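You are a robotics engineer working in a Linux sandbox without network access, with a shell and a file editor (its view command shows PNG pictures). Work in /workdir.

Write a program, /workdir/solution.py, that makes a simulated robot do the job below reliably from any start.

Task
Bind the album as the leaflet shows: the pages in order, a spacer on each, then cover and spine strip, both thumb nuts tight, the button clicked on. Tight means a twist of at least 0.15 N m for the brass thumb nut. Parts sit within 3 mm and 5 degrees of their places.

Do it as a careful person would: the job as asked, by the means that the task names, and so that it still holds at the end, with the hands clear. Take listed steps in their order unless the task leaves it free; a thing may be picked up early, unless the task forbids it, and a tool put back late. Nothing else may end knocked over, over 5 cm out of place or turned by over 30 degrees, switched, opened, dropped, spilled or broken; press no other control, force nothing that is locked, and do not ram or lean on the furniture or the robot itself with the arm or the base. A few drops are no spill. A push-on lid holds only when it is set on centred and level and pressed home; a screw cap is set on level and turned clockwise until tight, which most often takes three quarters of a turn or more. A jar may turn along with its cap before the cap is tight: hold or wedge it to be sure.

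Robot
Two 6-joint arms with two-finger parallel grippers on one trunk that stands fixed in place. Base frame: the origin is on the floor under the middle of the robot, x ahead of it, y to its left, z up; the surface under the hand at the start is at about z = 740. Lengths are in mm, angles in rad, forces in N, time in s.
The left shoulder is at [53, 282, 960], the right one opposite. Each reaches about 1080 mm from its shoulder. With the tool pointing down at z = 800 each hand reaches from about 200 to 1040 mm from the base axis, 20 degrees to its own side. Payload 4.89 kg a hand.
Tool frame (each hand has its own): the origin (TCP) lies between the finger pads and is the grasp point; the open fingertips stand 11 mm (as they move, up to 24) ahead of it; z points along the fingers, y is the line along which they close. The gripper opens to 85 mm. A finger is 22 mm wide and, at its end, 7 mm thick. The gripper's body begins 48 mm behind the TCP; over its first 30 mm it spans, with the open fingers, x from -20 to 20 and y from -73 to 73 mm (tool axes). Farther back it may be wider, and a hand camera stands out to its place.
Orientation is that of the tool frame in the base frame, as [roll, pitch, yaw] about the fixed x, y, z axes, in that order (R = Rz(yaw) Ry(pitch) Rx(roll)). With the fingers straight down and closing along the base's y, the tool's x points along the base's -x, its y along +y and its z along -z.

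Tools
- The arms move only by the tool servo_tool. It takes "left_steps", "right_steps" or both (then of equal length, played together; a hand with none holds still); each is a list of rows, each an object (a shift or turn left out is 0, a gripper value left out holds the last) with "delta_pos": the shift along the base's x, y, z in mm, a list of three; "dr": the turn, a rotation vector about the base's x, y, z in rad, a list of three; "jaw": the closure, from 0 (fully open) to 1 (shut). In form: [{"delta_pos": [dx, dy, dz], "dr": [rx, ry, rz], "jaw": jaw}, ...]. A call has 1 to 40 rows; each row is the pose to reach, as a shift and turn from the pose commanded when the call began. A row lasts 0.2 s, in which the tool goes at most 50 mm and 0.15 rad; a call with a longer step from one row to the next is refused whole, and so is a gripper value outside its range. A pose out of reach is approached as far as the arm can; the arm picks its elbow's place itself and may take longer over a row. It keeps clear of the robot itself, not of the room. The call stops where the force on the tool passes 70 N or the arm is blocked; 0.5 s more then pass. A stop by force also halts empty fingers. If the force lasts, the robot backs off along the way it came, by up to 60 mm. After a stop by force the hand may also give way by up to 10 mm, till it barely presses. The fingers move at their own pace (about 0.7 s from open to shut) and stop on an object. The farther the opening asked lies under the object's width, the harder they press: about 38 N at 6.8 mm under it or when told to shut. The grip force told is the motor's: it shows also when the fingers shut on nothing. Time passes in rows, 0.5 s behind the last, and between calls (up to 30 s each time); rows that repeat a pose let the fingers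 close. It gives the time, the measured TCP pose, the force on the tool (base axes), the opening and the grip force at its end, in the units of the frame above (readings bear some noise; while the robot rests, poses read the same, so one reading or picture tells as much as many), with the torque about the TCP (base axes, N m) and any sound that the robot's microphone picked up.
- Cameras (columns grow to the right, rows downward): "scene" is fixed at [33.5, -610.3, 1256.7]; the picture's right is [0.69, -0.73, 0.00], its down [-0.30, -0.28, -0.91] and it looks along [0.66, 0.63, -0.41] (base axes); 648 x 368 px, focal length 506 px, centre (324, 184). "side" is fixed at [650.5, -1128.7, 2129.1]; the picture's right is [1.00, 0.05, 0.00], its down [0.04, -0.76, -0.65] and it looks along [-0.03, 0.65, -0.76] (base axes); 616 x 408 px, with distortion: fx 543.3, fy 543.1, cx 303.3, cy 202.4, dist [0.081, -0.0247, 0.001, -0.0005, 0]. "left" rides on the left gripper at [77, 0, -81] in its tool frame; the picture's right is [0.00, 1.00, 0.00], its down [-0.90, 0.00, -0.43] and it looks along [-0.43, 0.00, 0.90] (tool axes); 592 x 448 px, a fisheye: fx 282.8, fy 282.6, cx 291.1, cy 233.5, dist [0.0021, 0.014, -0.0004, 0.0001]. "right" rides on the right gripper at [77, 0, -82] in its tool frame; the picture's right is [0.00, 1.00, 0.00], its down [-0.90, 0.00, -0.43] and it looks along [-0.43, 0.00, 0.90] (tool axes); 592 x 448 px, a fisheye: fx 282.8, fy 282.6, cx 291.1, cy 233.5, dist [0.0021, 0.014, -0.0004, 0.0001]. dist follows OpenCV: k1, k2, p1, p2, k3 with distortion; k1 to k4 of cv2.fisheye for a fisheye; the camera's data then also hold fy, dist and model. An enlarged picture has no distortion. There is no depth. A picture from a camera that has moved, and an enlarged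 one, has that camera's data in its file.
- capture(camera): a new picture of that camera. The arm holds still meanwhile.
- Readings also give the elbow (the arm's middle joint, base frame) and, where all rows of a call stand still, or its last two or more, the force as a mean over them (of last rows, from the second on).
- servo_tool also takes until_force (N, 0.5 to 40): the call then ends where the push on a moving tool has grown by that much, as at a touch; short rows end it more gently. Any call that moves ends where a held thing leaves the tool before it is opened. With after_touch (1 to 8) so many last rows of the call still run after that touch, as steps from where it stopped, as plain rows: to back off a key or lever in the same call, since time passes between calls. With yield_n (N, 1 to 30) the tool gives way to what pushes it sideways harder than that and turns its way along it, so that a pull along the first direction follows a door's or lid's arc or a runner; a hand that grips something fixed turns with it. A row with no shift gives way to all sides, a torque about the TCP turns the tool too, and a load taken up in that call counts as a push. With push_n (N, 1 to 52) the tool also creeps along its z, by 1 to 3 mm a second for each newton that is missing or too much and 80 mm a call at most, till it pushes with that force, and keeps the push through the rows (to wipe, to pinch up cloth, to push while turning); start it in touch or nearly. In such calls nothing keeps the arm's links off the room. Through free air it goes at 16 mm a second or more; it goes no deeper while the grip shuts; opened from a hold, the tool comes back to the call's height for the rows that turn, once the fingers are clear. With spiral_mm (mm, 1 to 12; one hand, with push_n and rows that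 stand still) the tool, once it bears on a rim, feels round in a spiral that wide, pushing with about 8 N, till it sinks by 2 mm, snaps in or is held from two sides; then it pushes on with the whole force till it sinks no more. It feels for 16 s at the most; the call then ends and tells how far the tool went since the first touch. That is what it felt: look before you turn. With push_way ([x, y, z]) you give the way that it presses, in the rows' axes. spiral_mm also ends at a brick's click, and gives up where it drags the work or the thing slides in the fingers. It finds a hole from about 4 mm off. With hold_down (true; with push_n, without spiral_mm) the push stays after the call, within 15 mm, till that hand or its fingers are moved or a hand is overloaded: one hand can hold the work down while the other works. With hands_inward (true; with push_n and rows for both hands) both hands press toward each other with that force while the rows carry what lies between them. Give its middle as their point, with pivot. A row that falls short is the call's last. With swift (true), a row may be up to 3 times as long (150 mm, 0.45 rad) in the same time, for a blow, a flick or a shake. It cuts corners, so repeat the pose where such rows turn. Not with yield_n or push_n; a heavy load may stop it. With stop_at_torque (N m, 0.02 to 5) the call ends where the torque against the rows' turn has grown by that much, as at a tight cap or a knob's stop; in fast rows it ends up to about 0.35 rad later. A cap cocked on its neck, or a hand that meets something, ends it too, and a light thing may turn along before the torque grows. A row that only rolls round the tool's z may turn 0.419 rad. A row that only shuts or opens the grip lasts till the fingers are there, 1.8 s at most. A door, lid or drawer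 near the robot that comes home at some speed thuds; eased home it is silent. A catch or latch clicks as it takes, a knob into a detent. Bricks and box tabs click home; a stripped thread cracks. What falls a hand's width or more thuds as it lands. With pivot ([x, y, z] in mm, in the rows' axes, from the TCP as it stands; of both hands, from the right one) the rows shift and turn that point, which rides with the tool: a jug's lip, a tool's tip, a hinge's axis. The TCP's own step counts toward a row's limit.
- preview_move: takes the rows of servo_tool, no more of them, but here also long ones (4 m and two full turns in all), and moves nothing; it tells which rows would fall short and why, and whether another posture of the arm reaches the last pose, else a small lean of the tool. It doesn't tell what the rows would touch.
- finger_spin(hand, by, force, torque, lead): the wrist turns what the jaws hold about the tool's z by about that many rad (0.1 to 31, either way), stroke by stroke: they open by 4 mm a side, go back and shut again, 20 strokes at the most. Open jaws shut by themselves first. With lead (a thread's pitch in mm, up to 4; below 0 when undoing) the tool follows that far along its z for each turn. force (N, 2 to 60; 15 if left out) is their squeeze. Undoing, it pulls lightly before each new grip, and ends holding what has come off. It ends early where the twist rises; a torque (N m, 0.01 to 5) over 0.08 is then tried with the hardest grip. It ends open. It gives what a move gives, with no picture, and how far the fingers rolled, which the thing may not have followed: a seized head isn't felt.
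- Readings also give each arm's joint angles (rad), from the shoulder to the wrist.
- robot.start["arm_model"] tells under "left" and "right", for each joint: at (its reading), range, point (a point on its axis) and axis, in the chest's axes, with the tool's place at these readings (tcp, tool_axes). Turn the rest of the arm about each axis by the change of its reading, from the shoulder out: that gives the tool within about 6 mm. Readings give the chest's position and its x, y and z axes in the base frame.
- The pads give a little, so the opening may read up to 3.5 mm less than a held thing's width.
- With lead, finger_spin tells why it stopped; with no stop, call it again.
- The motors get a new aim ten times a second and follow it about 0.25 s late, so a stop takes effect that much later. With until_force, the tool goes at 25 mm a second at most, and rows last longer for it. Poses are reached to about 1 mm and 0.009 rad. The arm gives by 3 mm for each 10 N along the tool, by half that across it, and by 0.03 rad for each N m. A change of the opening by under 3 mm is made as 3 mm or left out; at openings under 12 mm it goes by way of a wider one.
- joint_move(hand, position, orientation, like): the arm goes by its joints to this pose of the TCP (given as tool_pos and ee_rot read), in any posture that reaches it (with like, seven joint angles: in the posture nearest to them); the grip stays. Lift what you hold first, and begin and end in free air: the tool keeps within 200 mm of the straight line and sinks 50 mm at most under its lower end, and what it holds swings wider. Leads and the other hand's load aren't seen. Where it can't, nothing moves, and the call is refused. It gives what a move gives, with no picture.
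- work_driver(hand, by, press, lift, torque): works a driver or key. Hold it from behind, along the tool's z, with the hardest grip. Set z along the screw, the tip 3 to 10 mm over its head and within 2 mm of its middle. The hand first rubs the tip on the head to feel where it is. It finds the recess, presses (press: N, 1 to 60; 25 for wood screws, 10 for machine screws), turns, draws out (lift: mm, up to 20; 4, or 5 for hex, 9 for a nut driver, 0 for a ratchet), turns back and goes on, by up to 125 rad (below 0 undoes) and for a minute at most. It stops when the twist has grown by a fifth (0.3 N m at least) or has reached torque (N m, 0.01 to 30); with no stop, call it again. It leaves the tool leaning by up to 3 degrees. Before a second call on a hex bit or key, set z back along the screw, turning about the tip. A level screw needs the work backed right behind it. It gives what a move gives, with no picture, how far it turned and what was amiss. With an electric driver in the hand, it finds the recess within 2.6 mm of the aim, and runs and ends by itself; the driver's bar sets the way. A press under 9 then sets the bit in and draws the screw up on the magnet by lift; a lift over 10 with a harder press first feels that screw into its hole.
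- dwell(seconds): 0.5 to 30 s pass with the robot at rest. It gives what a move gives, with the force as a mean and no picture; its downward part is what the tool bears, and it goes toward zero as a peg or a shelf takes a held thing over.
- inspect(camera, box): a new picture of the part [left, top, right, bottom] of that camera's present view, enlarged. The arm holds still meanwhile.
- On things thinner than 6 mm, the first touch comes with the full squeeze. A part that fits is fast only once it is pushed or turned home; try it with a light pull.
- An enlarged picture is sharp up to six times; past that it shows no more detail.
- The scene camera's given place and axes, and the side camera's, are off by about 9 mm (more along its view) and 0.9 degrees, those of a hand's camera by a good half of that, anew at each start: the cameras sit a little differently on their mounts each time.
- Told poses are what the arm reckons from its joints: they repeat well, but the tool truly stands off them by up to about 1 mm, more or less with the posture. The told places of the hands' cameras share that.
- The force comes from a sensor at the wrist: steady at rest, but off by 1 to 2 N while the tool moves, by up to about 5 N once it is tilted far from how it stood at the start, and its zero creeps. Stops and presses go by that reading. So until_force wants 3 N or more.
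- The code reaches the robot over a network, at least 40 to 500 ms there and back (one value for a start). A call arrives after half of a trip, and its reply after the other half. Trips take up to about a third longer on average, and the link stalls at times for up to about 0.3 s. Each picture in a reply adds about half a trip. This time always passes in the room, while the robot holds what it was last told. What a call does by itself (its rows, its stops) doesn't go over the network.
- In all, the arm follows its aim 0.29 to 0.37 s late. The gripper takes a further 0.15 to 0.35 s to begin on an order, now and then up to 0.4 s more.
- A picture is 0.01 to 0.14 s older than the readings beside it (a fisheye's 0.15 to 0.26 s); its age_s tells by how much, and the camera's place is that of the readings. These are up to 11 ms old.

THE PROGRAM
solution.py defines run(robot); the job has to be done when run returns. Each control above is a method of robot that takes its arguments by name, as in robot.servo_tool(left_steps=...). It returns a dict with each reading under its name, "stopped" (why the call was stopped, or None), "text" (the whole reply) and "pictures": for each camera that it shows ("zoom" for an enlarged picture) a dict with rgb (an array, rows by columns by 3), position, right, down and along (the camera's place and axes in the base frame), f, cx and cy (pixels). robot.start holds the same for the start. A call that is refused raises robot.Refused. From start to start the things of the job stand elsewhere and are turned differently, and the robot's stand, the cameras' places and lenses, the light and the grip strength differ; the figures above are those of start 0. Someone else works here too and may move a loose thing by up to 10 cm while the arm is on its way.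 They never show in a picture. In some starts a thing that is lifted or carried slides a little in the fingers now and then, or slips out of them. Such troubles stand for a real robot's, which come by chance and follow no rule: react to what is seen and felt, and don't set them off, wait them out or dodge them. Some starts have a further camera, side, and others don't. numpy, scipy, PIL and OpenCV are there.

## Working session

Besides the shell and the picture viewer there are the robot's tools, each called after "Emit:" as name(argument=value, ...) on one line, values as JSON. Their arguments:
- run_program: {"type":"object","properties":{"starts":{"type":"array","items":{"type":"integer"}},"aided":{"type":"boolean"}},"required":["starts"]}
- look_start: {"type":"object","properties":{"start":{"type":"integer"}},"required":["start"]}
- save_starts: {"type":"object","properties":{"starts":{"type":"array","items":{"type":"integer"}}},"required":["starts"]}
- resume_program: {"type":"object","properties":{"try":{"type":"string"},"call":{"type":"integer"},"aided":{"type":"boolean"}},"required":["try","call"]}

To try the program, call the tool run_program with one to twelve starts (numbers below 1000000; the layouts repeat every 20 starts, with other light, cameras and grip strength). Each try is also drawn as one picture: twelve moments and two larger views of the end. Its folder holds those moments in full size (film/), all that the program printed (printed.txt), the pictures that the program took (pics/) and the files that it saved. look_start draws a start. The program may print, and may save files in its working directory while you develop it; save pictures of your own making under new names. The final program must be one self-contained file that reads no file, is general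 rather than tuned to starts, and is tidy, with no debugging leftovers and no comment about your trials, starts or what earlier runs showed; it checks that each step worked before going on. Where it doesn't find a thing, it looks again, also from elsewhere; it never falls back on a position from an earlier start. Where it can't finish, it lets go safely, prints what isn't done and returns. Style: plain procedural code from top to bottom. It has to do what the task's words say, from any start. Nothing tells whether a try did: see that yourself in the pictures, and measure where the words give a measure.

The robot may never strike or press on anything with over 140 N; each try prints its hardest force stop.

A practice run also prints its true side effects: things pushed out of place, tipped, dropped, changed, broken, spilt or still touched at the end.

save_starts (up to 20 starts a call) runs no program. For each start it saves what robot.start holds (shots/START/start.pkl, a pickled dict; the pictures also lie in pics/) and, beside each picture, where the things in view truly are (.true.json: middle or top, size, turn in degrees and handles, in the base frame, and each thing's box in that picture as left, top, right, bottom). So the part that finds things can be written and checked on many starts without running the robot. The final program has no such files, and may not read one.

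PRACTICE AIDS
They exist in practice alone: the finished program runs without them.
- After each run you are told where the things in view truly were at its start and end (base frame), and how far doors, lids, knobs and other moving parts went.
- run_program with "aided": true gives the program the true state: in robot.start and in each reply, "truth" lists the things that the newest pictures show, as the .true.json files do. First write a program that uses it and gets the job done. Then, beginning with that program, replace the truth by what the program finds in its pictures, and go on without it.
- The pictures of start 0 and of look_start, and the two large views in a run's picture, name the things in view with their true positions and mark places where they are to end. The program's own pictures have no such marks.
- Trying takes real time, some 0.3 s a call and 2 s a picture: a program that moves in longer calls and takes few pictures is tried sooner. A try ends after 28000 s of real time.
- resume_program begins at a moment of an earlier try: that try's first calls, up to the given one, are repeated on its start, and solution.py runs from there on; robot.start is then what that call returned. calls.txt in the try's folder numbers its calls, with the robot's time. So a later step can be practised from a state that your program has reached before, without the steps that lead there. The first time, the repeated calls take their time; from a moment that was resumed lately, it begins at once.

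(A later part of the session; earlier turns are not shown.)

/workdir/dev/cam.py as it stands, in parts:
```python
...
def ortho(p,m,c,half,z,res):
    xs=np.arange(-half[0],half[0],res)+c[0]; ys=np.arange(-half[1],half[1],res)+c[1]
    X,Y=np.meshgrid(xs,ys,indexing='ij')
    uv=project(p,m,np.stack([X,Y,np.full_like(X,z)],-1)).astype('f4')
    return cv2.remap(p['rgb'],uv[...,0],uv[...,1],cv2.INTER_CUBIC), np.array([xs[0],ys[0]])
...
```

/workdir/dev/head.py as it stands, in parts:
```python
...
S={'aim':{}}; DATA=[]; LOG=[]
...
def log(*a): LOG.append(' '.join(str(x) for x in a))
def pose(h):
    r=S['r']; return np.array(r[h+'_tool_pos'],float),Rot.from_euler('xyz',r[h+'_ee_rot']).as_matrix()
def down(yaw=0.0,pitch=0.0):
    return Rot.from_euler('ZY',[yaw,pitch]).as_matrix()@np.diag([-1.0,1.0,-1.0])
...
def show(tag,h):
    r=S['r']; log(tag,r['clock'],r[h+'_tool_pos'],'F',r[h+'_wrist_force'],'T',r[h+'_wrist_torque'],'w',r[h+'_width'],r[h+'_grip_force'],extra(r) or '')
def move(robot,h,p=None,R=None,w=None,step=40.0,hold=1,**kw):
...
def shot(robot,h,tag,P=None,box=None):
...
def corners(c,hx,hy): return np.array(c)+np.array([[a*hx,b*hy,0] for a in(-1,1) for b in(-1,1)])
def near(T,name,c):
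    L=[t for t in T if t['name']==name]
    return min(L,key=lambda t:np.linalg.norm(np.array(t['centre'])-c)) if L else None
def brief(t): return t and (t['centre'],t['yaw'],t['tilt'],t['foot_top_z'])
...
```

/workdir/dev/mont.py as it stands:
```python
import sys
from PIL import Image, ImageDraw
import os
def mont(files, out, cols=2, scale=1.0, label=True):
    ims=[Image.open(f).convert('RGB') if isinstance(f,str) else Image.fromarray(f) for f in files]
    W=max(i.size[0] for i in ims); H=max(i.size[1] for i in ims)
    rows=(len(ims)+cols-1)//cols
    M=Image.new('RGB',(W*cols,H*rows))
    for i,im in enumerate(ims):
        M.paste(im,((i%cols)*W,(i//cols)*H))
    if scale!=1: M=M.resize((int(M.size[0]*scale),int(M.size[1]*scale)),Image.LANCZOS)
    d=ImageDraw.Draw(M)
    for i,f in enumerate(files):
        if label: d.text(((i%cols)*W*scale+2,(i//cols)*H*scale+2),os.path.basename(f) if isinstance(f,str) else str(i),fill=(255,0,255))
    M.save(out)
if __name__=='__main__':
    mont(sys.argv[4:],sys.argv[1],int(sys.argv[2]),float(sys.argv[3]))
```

View /tmp/m.png

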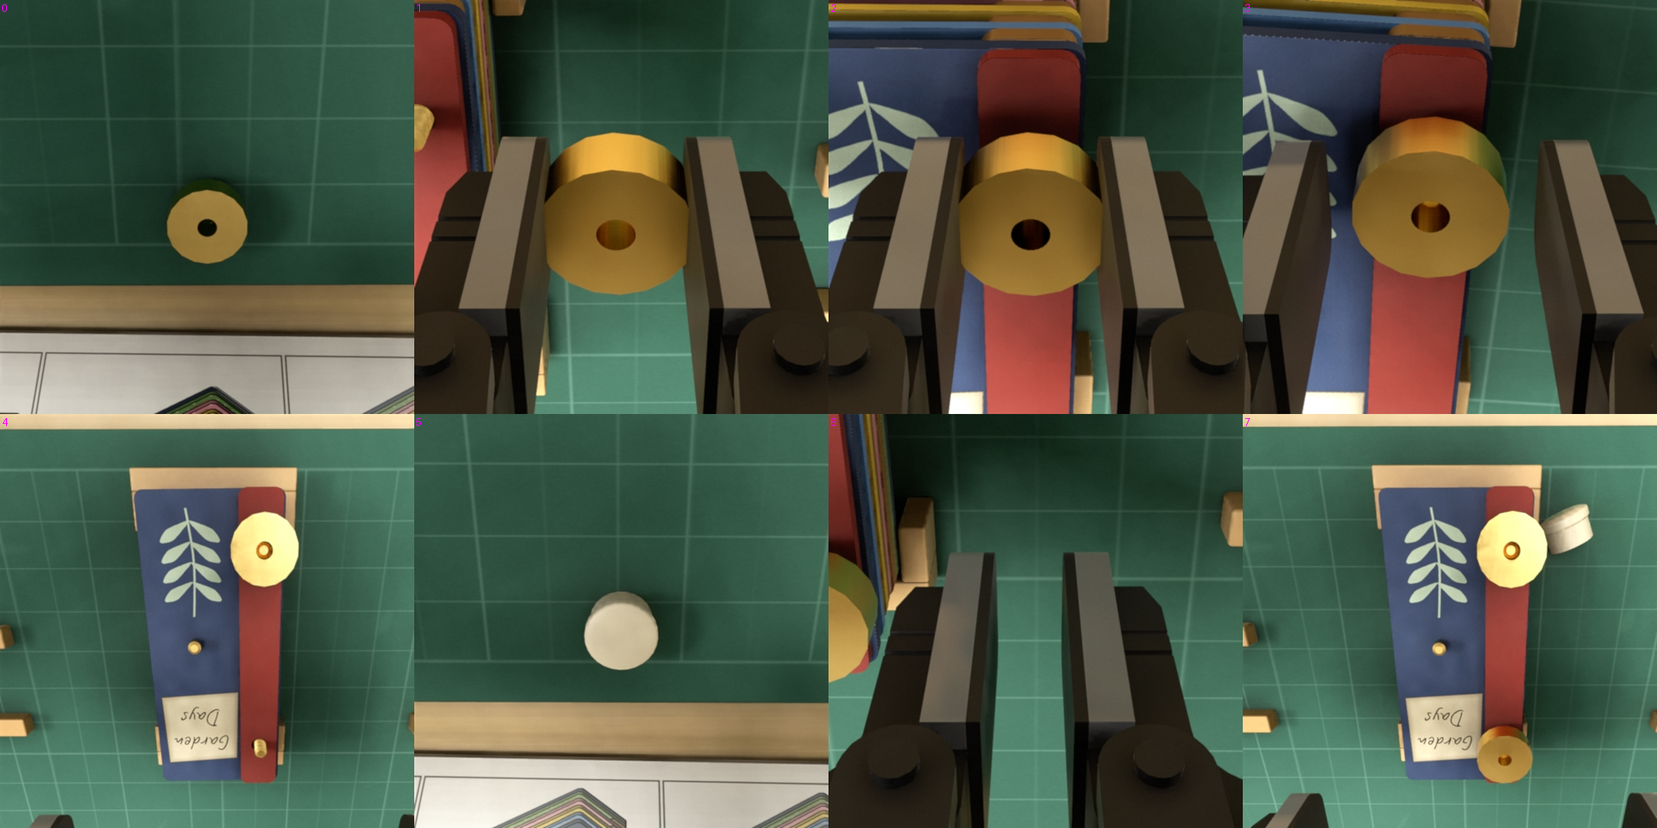

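```bash
cd /workdir && cat > /tmp/a.py <<'E'
import sys, json, glob; sys.path.insert(0,'dev')
from cam import *
from mont import mont
from collections import defaultdict
C=defaultdict(list); N=defaultdict(list); ims=[]
for s in range(20):
    d=pickle.load(open(f'shots/{s}/start.pkl','rb'))
    for h in('left','right'):
        p=d['pictures'][h]; T=json.load(open(f'shots/{s}/pics/000_{h}.true.json'))['things']
        hsv=cv2.cvtColor(p['rgb'].astype('f4')/255,cv2.COLOR_RGB2HSV)
        mm=(hsv[...,0]>105)&(hsv[...,0]<190)&(hsv[...,1]>0.2)&(hsv[...,2]>0.15)
        mat=np.median(p['rgb'][mm],0); C['mat'].append(mat)
        for t in T:
            n=t['name']; c=np.array(t['centre'],float)
            if abs(c[1]-p['position'][1])>330 or not any(k in n for k in('page','cover','spacer','strip','nut')): continue
            half=(30,4)
            if 'page' in n or 'front' in n: c[1]+=18
            if 'back' in n: c[1]-=5
            if 'nut' in n or 'button' in n: half=(6,6)
            best=None
            for dx in(-4,0,4):
              for dy in (-6,-3,0,3,6):
                im=ortho(p,np.zeros(6),c+[dx,dy,0],half,762,1)[0].reshape(-1,3).astype(float)
                sc=np.percentile(np.linalg.norm(im-mat,axis=1),20)-2*im.std(0).sum()
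                if best is None or sc>best[0]: best=(sc,np.median(im,0))
            if best[1].max()>50: C[n].append(best[1]); N[n].append(best[1]/mat*[48,100,80])
        if s in(0,9,10,2) :
            b=[t for t in T if 'back' in t['name']][0]['centre']
            ims.append(ortho(p,np.zeros(6),(b[0]+70,b[1]),(180,450),760,1.2)[0])
for n,v in C.items():
    v=np.array(v,'f4'); q=cv2.cvtColor(v[None]/255,cv2.COLOR_RGB2HSV)[0]; q[:,0]=(q[:,0]+60)%360-60
    o=f"{n[:18]:18} {len(v)} {np.median(v,0)} H{np.percentile(q[:,0],[0,10,90,100]).round()} S{np.percentile(q[:,1],[0,10,90,100])} V{np.percentile(q[:,2],[0,100])}"
    if n in N:
        q=cv2.cvtColor(np.array(N[n],'f4')[None]/255,cv2.COLOR_RGB2HSV)[0]; q[:,0]=(q[:,0]+60)%360-60
        o+=f" | H{np.percentile(q[:,0],[0,10,90,100]).round()} S{np.percentile(q[:,1],[0,10,90,100])}"
    print(o)
mont(ims,'/tmp/m.png',2,1)
E
python3 /tmp/a.py
```

```text
mat                40 [59.  99.  80.5] H[118. 140. 161. 165.] S[0.29 0.34 0.44 0.49] V[0.31 0.51]
green album page   20 [139.   177.75 112.25] H[ 67.  82. 104. 107.] S[0.29 0.34 0.42 0.48] V[0.47 0.82] | H[111. 113. 123. 124.] S[0.36 0.36 0.41 0.43]
pink album page    26 [249.75 195.   209.5 ] H[-60. -32.   3.  60.] S[0.01 0.07 0.25 0.29] V[0.84 1.  ] | H[-44. -37. 221. 259.] S[0.01 0.04 0.19 0.22]
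yellow album page  20 [252.5 231.5 109. ] H[42. 47. 60. 60.] S[0.4  0.46 0.6  0.67] V[0.82 1.  ] | H[63. 65. 90. 93.] S[0.42 0.46 0.55 0.56]
blue album page    20 [139. 183. 233.] H[195. 207. 213. 217.] S[0.22 0.33 0.48 0.52] V[0.75 1.  ] | H[186. 197. 205. 206.] S[0.44 0.48 0.54 0.55]
brass thumb nut    54 [182.75 157.5   92.5 ] H[ 32.  38. 139. 166.] S[0.16 0.38 0.56 0.63] V[0.21 1.  ] | H[ 56.  63. 151. 159.] S[0.13 0.38 0.49 0.53]
ivory cover button 27 [251. 244. 217.] H[ 40.  46. 149. 165.] S[0.   0.02 0.38 0.46] V[0.31 1.  ] | H[ 96. 120. 182. 189.] S[0.13 0.15 0.51 0.52]
album back cover   34 [249.  242.5 213. ] H[ 0. 41. 60. 76.] S[0.   0.07 0.19 0.25] V[0.84 1.  ] | H[102. 110. 173. 175.] S[0.14 0.15 0.24 0.3 ]
kraft spacer       80 [211.  166.5 106.5] H[ 31.  33.  37. 155.] S[0.12 0.45 0.55 0.63] V[0.31 1.  ] | H[ 46.  51.  69. 158.] S[0.19 0.37 0.44 0.49]
album front cover  22 [ 78.5  96.  132. ] H[217. 218. 223. 227.] S[0.27 0.3  0.44 0.51] V[0.41 0.62] | H[206. 208. 211. 213.] S[0.43 0.47 0.51 0.51]
red spine strip    20 [168.5  75.   65. ] H[1. 3. 7. 9.] S[0.52 0.56 0.67 0.67] V[0.5  0.79] | H[ 7.  7. 10. 11.] S[0.46 0.48 0.54 0.55]
```

View /tmp/m.png

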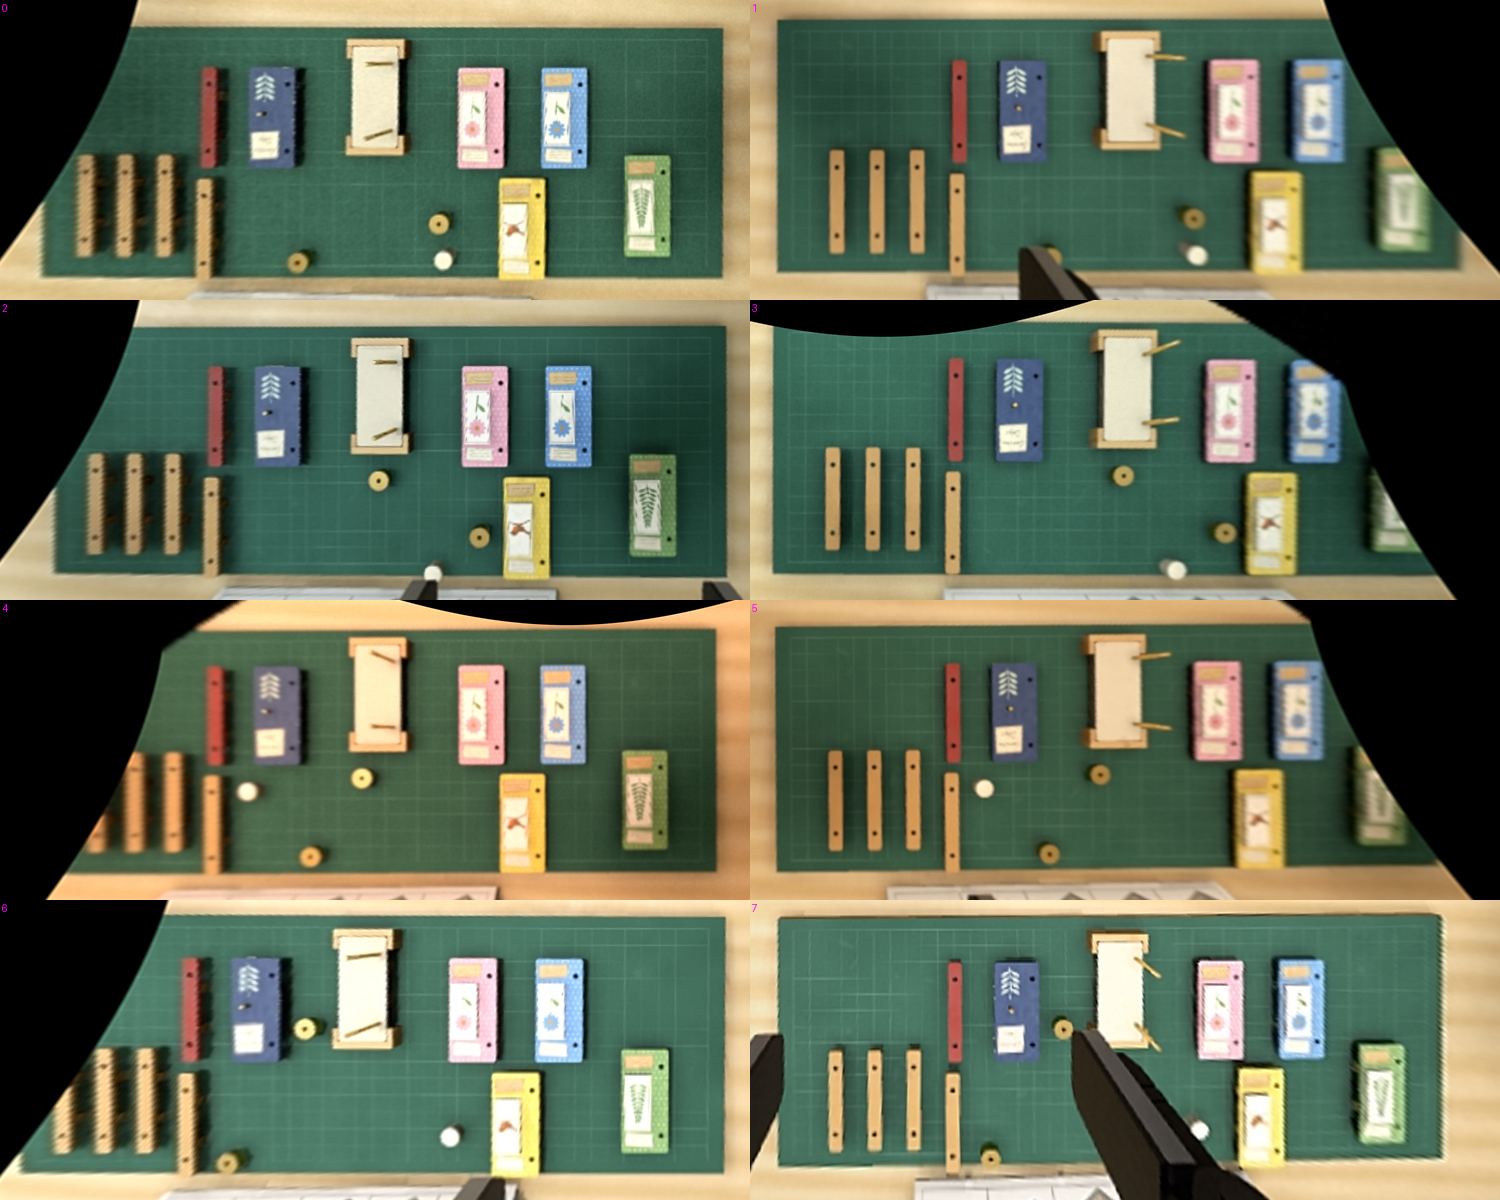

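```bash
cd /workdir && cat dev/head.py > solution.py; cat >> solution.py <<'E'
def job(robot):
    S['r']=robot.start
    for h in('left','right'): S['aim'][h]=(pose(h)[0],down())
    T=robot.start['truth']
    B=np.array(near(T,'album back cover',0)['centre']); B[2]=764
    side={'left':1,'right':-1}
    def park(h): move(robot,h,B+[0,330*side[h],150],down(),w=85)
    for h in side:
        move(robot,h,B+[90,250*side[h],250],hold=2); shot(robot,h,'survey')
    for h in side: park(h)
    for h in side:
        move(robot,h,B+[90,30*side[h],250],hold=2); T=shot(robot,h,'survey')
        for d,yaw,pitch in [([20,0,100],1.2,0),([-10,0,110],0,-0.4),([90,0,100],0,0.4),([20,0,100],-1.2,0)]:
            move(robot,h,B+d+[0,70*side[h],0],down(yaw,pitch),hold=2); shot(robot,h,'cal',corners(B+[15,70*side[h],0],75,100))
        move(robot,h,B+[20,0,90],down(),hold=2); shot(robot,h,'back',corners(B,70,40))
        for n in (('pink album page','yellow album page','blue album page','green album page') if h=='left' else ('album front cover','red spine strip','kraft spacer')):
            t=near(T,n,B); c=np.array(t['centre']); c[2]=759
            move(robot,h,c+[15,0,90],down(),w=85,hold=2); shot(robot,h,'pre '+n,corners(c,70,t['size'][0]/2+10))
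        park(h)
    h='right'; F=B+[-10,-300,-15]
    for n in('ivory cover button','brass thumb nut'):
        c=np.array(near(T,n,B+[200,-50,0])['centre'])
        for k in range(4):
            yaw=np.pi/2 if k else 0
            for y2 in ((yaw-2.2,yaw) if k in(1,3) else (yaw,)):
                R=down(y2); move(robot,h,[c[0],c[1],840]-R[:,0]*30,R,w=85,hold=3)
                t=near(shot(robot,h,f'lie{k} '+n,corners([c[0],c[1],760],45,45)),n,c); log('==',k,n,brief(t))
                if t: c=np.array(t['centre'])
            if k==1: move(robot,h,B+[90,-200,250],down(),hold=2); shot(robot,h,'survey')
            R=down(yaw,-0.42 if k!=3 else 0); v=(1.5,3,1.5,5)[k]
            c[2]=749+(6.5 if k%2==0 else 10.5)
            g=c-R[:,2]*(24.3-v)
            move(robot,h,g+[0,0,40],R,w=34,hold=3)
            move(robot,h,g,step=5,until_force=5); show('down',h)
            move(robot,h,w=10,hold=5); show('grip',h)
            move(robot,h,g+[0,0,40],step=20)
            if k<2: shot(robot,h,f'held{k} '+n,corners(c+[0,0,43],22,22))
            R=down(np.pi/2,1.05); g=F-R[:,2]*(24.3-v)
            if k==0: move(robot,h,g+[0,0,60],down(np.pi/2),step=25)
            move(robot,h,g+[0,0,40],R,step=25); show('tilt',h)
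            move(robot,h,g+[0,0,8],step=4,until_force=4); show('set',h)
            if k==0 and 'button' in n:
                DATA.append(dict(tag='scene',pic=robot.capture(camera='scene')['pictures']['scene']))
            move(robot,h,w=34,hold=5)
            move(robot,h,g+[0,0,60])
            c=F.copy()
        R=down(np.pi/2); move(robot,h,[c[0],c[1],840]-R[:,0]*30,R,w=85,hold=3)
        t=near(shot(robot,h,'lie4 '+n,corners([c[0],c[1],760],45,45)),n,c); log('== 4',n,brief(t))
        F=F+[-40,-45,0]
E
```

```text
(no output)
```

Emit:
run_program(starts=[9,11,2], aided=true)

```text
start 9: the program ran to its end; ended at 317 s after 149 calls; force stops 0; side effects: none; picture: runs/007_start9/film.png
truly, at the start (base frame, mm): green album page middle [683.0, 295.0, 762.0], turned -90.0 degrees; kraft spacer middle [683.0, -280.0, 761.0], turned -90.0 degrees; pink album page middle [578.0, 95.0, 762.0], turned -90.0 degrees; kraft spacer middle [683.0, -327.0, 761.0], turned -90.0 degrees; yellow album page middle [711.0, 145.0, 762.0], turned -90.0 degrees; kraft spacer middle [683.0, -374.0, 761.0], turned -90.0 degrees; blue album page middle [578.0, 195.0, 762.0], turned -90.0 degrees; kraft spacer middle [711.0, -233.0, 761.0], turned -90.0 degrees; album front cover middle [578.0, -155.0, 764.0], turned -90.0 degrees; red spine strip middle [578.0, -230.0, 760.0], turned -90.0 degrees; brass thumb nut middle [655.0, -51.0, 755.0], turned 121.0 degrees; brass thumb nut middle [751.0, -114.0, 755.0], turned -151.0 degrees; ivory cover button middle [671.0, -192.0, 755.0], turned 67.0 degrees; album project board middle [623.0, -30.0, 752.0], turned -90.0 degrees; album back cover middle [553.0, -30.0, 783.0], turned -90.0 degrees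; album leaflet middle [895.0, -100.0, 873.0], turned -90.0 degrees
truly, at the end (base frame, mm): green album page middle [683.0, 295.0, 762.0], turned -90.0 degrees; kraft spacer middle [683.0, -280.0, 761.0], turned -90.0 degrees; pink album page middle [578.0, 95.0, 762.0], turned -90.0 degrees; kraft spacer middle [683.0, -327.0, 761.0], turned -90.0 degrees; yellow album page middle [711.0, 145.0, 762.0], turned -90.0 degrees; kraft spacer middle [683.0, -374.0, 761.0], turned -90.0 degrees; blue album page middle [578.0, 195.0, 762.0], turned -90.0 degrees; kraft spacer middle [711.0, -233.0, 761.0], turned -90.0 degrees; album front cover middle [578.0, -155.0, 764.0], turned -90.0 degrees; red spine strip middle [578.0, -230.0, 760.0], turned -90.0 degrees; brass thumb nut middle [655.0, -51.0, 755.0], turned 121.0 degrees; brass thumb nut middle [503.0, -371.0, 755.0], turned -68.0 degrees; ivory cover button middle [544.0, -330.0, 755.0], turned 151.0 degrees; album back cover middle [553.0, -30.0, 783.0], turned -90.0 degrees; album project board middle [623.0, -30.0, 752.0], turned -90.0 degrees; yellow stamped t-shirt middle [490.0, -733.0, 770.0], its own corners (two of the hem, then the upper outer ends) [[455.0, -722.0, 742.0], [464.0, -664.0, 742.0], [446.0, -701.0, 763.0], [524.0, -733.0, 741.0]], the middle of its top edge [523.0, -670.0, 742.0], 21% lying open

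start 11: the program ran to its end; ended at 352 s after 149 calls; force stops 0; side effects: none; picture: runs/007_start11/film.png
truly, at the start (base frame, mm): green album page middle [683.0, 295.0, 762.0], turned -90.0 degrees; kraft spacer middle [683.0, -280.0, 761.0], turned -90.0 degrees; pink album page middle [578.0, 95.0, 762.0], turned -90.0 degrees; kraft spacer middle [683.0, -327.0, 761.0], turned -90.0 degrees; yellow album page middle [711.0, 145.0, 762.0], turned -90.0 degrees; kraft spacer middle [683.0, -374.0, 761.0], turned -90.0 degrees; blue album page middle [578.0, 195.0, 762.0], turned -90.0 degrees; kraft spacer middle [711.0, -233.0, 761.0], turned -90.0 degrees; album front cover middle [578.0, -155.0, 764.0], turned -90.0 degrees; red spine strip middle [578.0, -230.0, 760.0], turned -90.0 degrees; brass thumb nut middle [599.0, -101.0, 755.0], turned 87.0 degrees; brass thumb nut middle [683.0, 32.0, 755.0], turned -35.0 degrees; ivory cover button middle [654.0, -74.0, 755.0], turned -146.0 degrees; album back cover middle [553.0, -30.0, 783.0], turned -90.0 degrees; album project board middle [623.0, -30.0, 752.0], turned -90.0 degrees; album leaflet middle [893.0, -16.0, 873.0], turned -90.0 degrees
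truly, at the end (base frame, mm): green album page middle [683.0, 295.0, 762.0], turned -90.0 degrees; kraft spacer middle [683.0, -280.0, 761.0], turned -90.0 degrees; pink album page middle [578.0, 95.0, 762.0], turned -90.0 degrees; kraft spacer middle [683.0, -327.0, 761.0], turned -90.0 degrees; yellow album page middle [711.0, 145.0, 762.0], turned -90.0 degrees; kraft spacer middle [683.0, -374.0, 761.0], turned -90.0 degrees; blue album page middle [578.0, 195.0, 762.0], turned -90.0 degrees; kraft spacer middle [711.0, -233.0, 761.0], turned -90.0 degrees; album front cover middle [578.0, -155.0, 764.0], turned -90.0 degrees; red spine strip middle [578.0, -230.0, 760.0], turned -90.0 degrees; brass thumb nut middle [599.0, -101.0, 755.0], turned 87.0 degrees; brass thumb nut middle [503.0, -372.0, 755.0], turned 67.0 degrees; ivory cover button middle [542.0, -329.0, 755.0], turned -65.0 degrees; album back cover middle [553.0, -30.0, 783.0], turned -90.0 degrees; album project board middle [623.0, -30.0, 752.0], turned -90.0 degrees; yellow stamped t-shirt middle [490.0, -733.0, 770.0], its own corners (two of the hem, then the upper outer ends) [[455.0, -722.0, 742.0], [464.0, -664.0, 742.0], [446.0, -701.0, 763.0], [524.0, -733.0, 741.0]], the middle of its top edge [523.0, -670.0, 742.0], 21% lying open

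start 2: the program ran to its end; ended at 299 s after 149 calls; force stops 0; side effects: none; picture: runs/007_start2/film.png
truly, at the start (base frame, mm): green album page middle [683.0, 295.0, 762.0], turned -90.0 degrees; kraft spacer middle [683.0, -280.0, 761.0], turned -90.0 degrees; pink album page middle [578.0, 95.0, 762.0], turned -90.0 degrees; kraft spacer middle [683.0, -327.0, 761.0], turned -90.0 degrees; yellow album page middle [711.0, 145.0, 762.0], turned -90.0 degrees; kraft spacer middle [683.0, -374.0, 761.0], turned -90.0 degrees; blue album page middle [578.0, 195.0, 762.0], turned -90.0 degrees; kraft spacer middle [711.0, -233.0, 761.0], turned -90.0 degrees; album front cover middle [578.0, -155.0, 764.0], turned -90.0 degrees; red spine strip middle [578.0, -230.0, 760.0], turned -90.0 degrees; brass thumb nut middle [655.0, -32.0, 755.0], turned -43.0 degrees; brass thumb nut middle [722.0, 89.0, 755.0], turned -161.0 degrees; ivory cover button middle [767.0, 33.0, 755.0], turned 89.0 degrees; album back cover middle [553.0, -30.0, 783.0], turned -90.0 degrees; album project board middle [623.0, -30.0, 752.0], turned -90.0 degrees; album leaflet middle [893.0, -30.0, 873.0], turned -90.0 degrees
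truly, at the end (base frame, mm): green album page middle [683.0, 295.0, 762.0], turned -90.0 degrees; kraft spacer middle [683.0, -280.0, 761.0], turned -90.0 degrees; pink album page middle [578.0, 95.0, 762.0], turned -90.0 degrees; kraft spacer middle [683.0, -327.0, 761.0], turned -90.0 degrees; yellow album page middle [711.0, 145.0, 762.0], turned -90.0 degrees; kraft spacer middle [683.0, -374.0, 761.0], turned -90.0 degrees; blue album page middle [578.0, 195.0, 762.0], turned -90.0 degrees; kraft spacer middle [711.0, -233.0, 761.0], turned -90.0 degrees; album front cover middle [578.0, -155.0, 764.0], turned -90.0 degrees; red spine strip middle [578.0, -230.0, 760.0], turned -90.0 degrees; brass thumb nut middle [502.0, -371.0, 755.0], turned 67.0 degrees; brass thumb nut middle [722.0, 89.0, 755.0], turned -161.0 degrees; ivory cover button middle [542.0, -328.0, 755.0], turned 156.0 degrees; album back cover middle [553.0, -30.0, 783.0], turned -90.0 degrees; album project board middle [623.0, -30.0, 752.0], turned -90.0 degrees; yellow stamped t-shirt middle [490.0, -733.0, 770.0], its own corners (two of the hem, then the upper outer ends) [[455.0, -722.0, 742.0], [464.0, -664.0, 742.0], [446.0, -701.0, 763.0], [524.0, -733.0, 741.0]], the middle of its top edge [523.0, -670.0, 742.0], 21% lying open
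```

```bash
cd /workdir && ls -ld --time-style=full-iso runs/* | tail -3; for d in $(ls -d runs/* | tail -3); do echo $d; grep -e == -e STOP -e heard $d/log.txt | cut -c1-220; done
```

```text
drwxr-xr-x 4 agent agent 4096 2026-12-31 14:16:52.794439406 +0000 runs/007_start11
drwxr-xr-x 4 agent agent 4096 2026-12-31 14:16:11.314437423 +0000 runs/007_start2
drwxr-xr-x 4 agent agent 4096 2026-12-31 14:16:23.730438016 +0000 runs/007_start9
runs/007_start11
== 0 ivory cover button ([654.0, -74.0, 755.0], -146.0, 0, [749.0, 762.0])
== 1 ivory cover button ([542.0, -332.0, 759.0], -22.0, 79, [744.0, 774.0])
== 1 ivory cover button ([542.0, -332.0, 759.0], -22.0, 79, [744.0, 774.0])
== 2 ivory cover button ([544.0, -327.0, 755.0], 66.0, 180, [749.0, 762.0])
== 3 ivory cover button ([543.0, -327.0, 759.0], -22.0, 79, [744.0, 774.0])
== 3 ivory cover button ([543.0, -327.0, 759.0], -22.0, 79, [744.0, 774.0])
== 4 ivory cover button ([542.0, -329.0, 755.0], -65.0, 0, [749.0, 762.0])
== 0 brass thumb nut ([683.0, 32.0, 755.0], -35.0, 0, [749.0, 762.0])
== 1 brass thumb nut ([503.0, -375.0, 760.0], 0.0, 90, [745.0, 775.0])
== 1 brass thumb nut ([503.0, -375.0, 760.0], 0.0, 90, [745.0, 775.0])
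== 2 brass thumb nut ([503.0, -375.0, 755.0], -67.0, 180, [749.0, 762.0])
== 3 brass thumb nut ([503.0, -374.0, 760.0], 1.0, 90, [745.0, 775.0])
== 3 brass thumb nut ([503.0, -374.0, 760.0], 1.0, 90, [745.0, 775.0])
== 4 brass thumb nut ([503.0, -372.0, 755.0], 67.0, 0, [749.0, 762.0])
runs/007_start2
== 0 ivory cover button ([767.0, 33.0, 755.0], 89.0, 0, [749.0, 762.0])
== 1 ivory cover button ([539.0, -331.0, 759.0], 178.0, 79, [744.0, 774.0])
== 1 ivory cover button ([539.0, -331.0, 759.0], 178.0, 79, [744.0, 774.0])
== 2 ivory cover button ([543.0, -328.0, 755.0], -157.0, 180, [749.0, 762.0])
== 3 ivory cover button ([543.0, -326.0, 759.0], 172.0, 79, [744.0, 774.0])
== 3 ivory cover button ([543.0, -326.0, 759.0], 172.0, 79, [744.0, 774.0])
== 4 ivory cover button ([542.0, -328.0, 755.0], 156.0, 0, [749.0, 762.0])
== 0 brass thumb nut ([655.0, -32.0, 755.0], -43.0, 0, [749.0, 762.0])
== 1 brass thumb nut ([506.0, -373.0, 760.0], 0.0, 90, [745.0, 775.0])
== 1 brass thumb nut ([506.0, -373.0, 760.0], 0.0, 90, [745.0, 775.0])
== 2 brass thumb nut ([502.0, -374.0, 755.0], -68.0, 180, [749.0, 762.0])
== 3 brass thumb nut ([503.0, -374.0, 760.0], 0.0, 90, [745.0, 775.0])
== 3 brass thumb nut ([503.0, -374.0, 760.0], 0.0, 90, [745.0, 775.0])
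== 4 brass thumb nut ([502.0, -371.0, 755.0], 67.0, 0, [749.0, 762.0])
runs/007_start9
== 0 ivory cover button ([671.0, -192.0, 755.0], 67.0, 0, [749.0, 762.0])
== 1 ivory cover button ([543.0, -331.0, 759.0], 175.0, 79, [744.0, 774.0])
== 1 ivory cover button ([543.0, -331.0, 759.0], 175.0, 79, [744.0, 774.0])
== 2 ivory cover button ([543.0, -327.0, 755.0], -156.0, 180, [749.0, 762.0])
== 3 ivory cover button ([543.0, -327.0, 759.0], 173.0, 79, [744.0, 774.0])
== 3 ivory cover button ([543.0, -327.0, 759.0], 173.0, 79, [744.0, 774.0])
== 4 ivory cover button ([544.0, -330.0, 755.0], 151.0, 0, [749.0, 762.0])
== 0 brass thumb nut ([751.0, -114.0, 755.0], -151.0, 0, [749.0, 762.0])
== 1 brass thumb nut ([503.0, -373.0, 760.0], -1.0, 90, [745.0, 775.0])
== 1 brass thumb nut ([503.0, -373.0, 760.0], -1.0, 90, [745.0, 775.0])
== 2 brass thumb nut ([502.0, -374.0, 755.0], 67.0, 180, [749.0, 762.0])
== 3 brass thumb nut ([503.0, -374.0, 760.0], 0.0, 90, [745.0, 775.0])
== 3 brass thumb nut ([503.0, -374.0, 760.0], 0.0, 90, [745.0, 775.0])
== 4 brass thumb nut ([503.0, -371.0, 755.0], -68.0, 0, [749.0, 762.0])
```

```bash
cd /workdir && cat > /tmp/a.py <<'E'
import sys; sys.path.insert(0,'dev')
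from cam import *
from mont import mont
ims=[]
for s in (9,11,2):
    D=pickle.load(open(f'runs/007_start{s}/data.pkl','rb'))
    for d in D:
        if d['tag'][:3]=='lie' and d['tag'][3]!='4': ims.append(d['pic']['rgb'][210:430,186:406])
        if d['tag'][:4]=='held': ims.append(cv2.resize(d['pic']['rgb'][120:520,96:496],(220,220),interpolation=cv2.INTER_AREA))
mont(ims,'/tmp/m.png',8,1)
E
python3 /tmp/a.py
```

```text
(no output)
```

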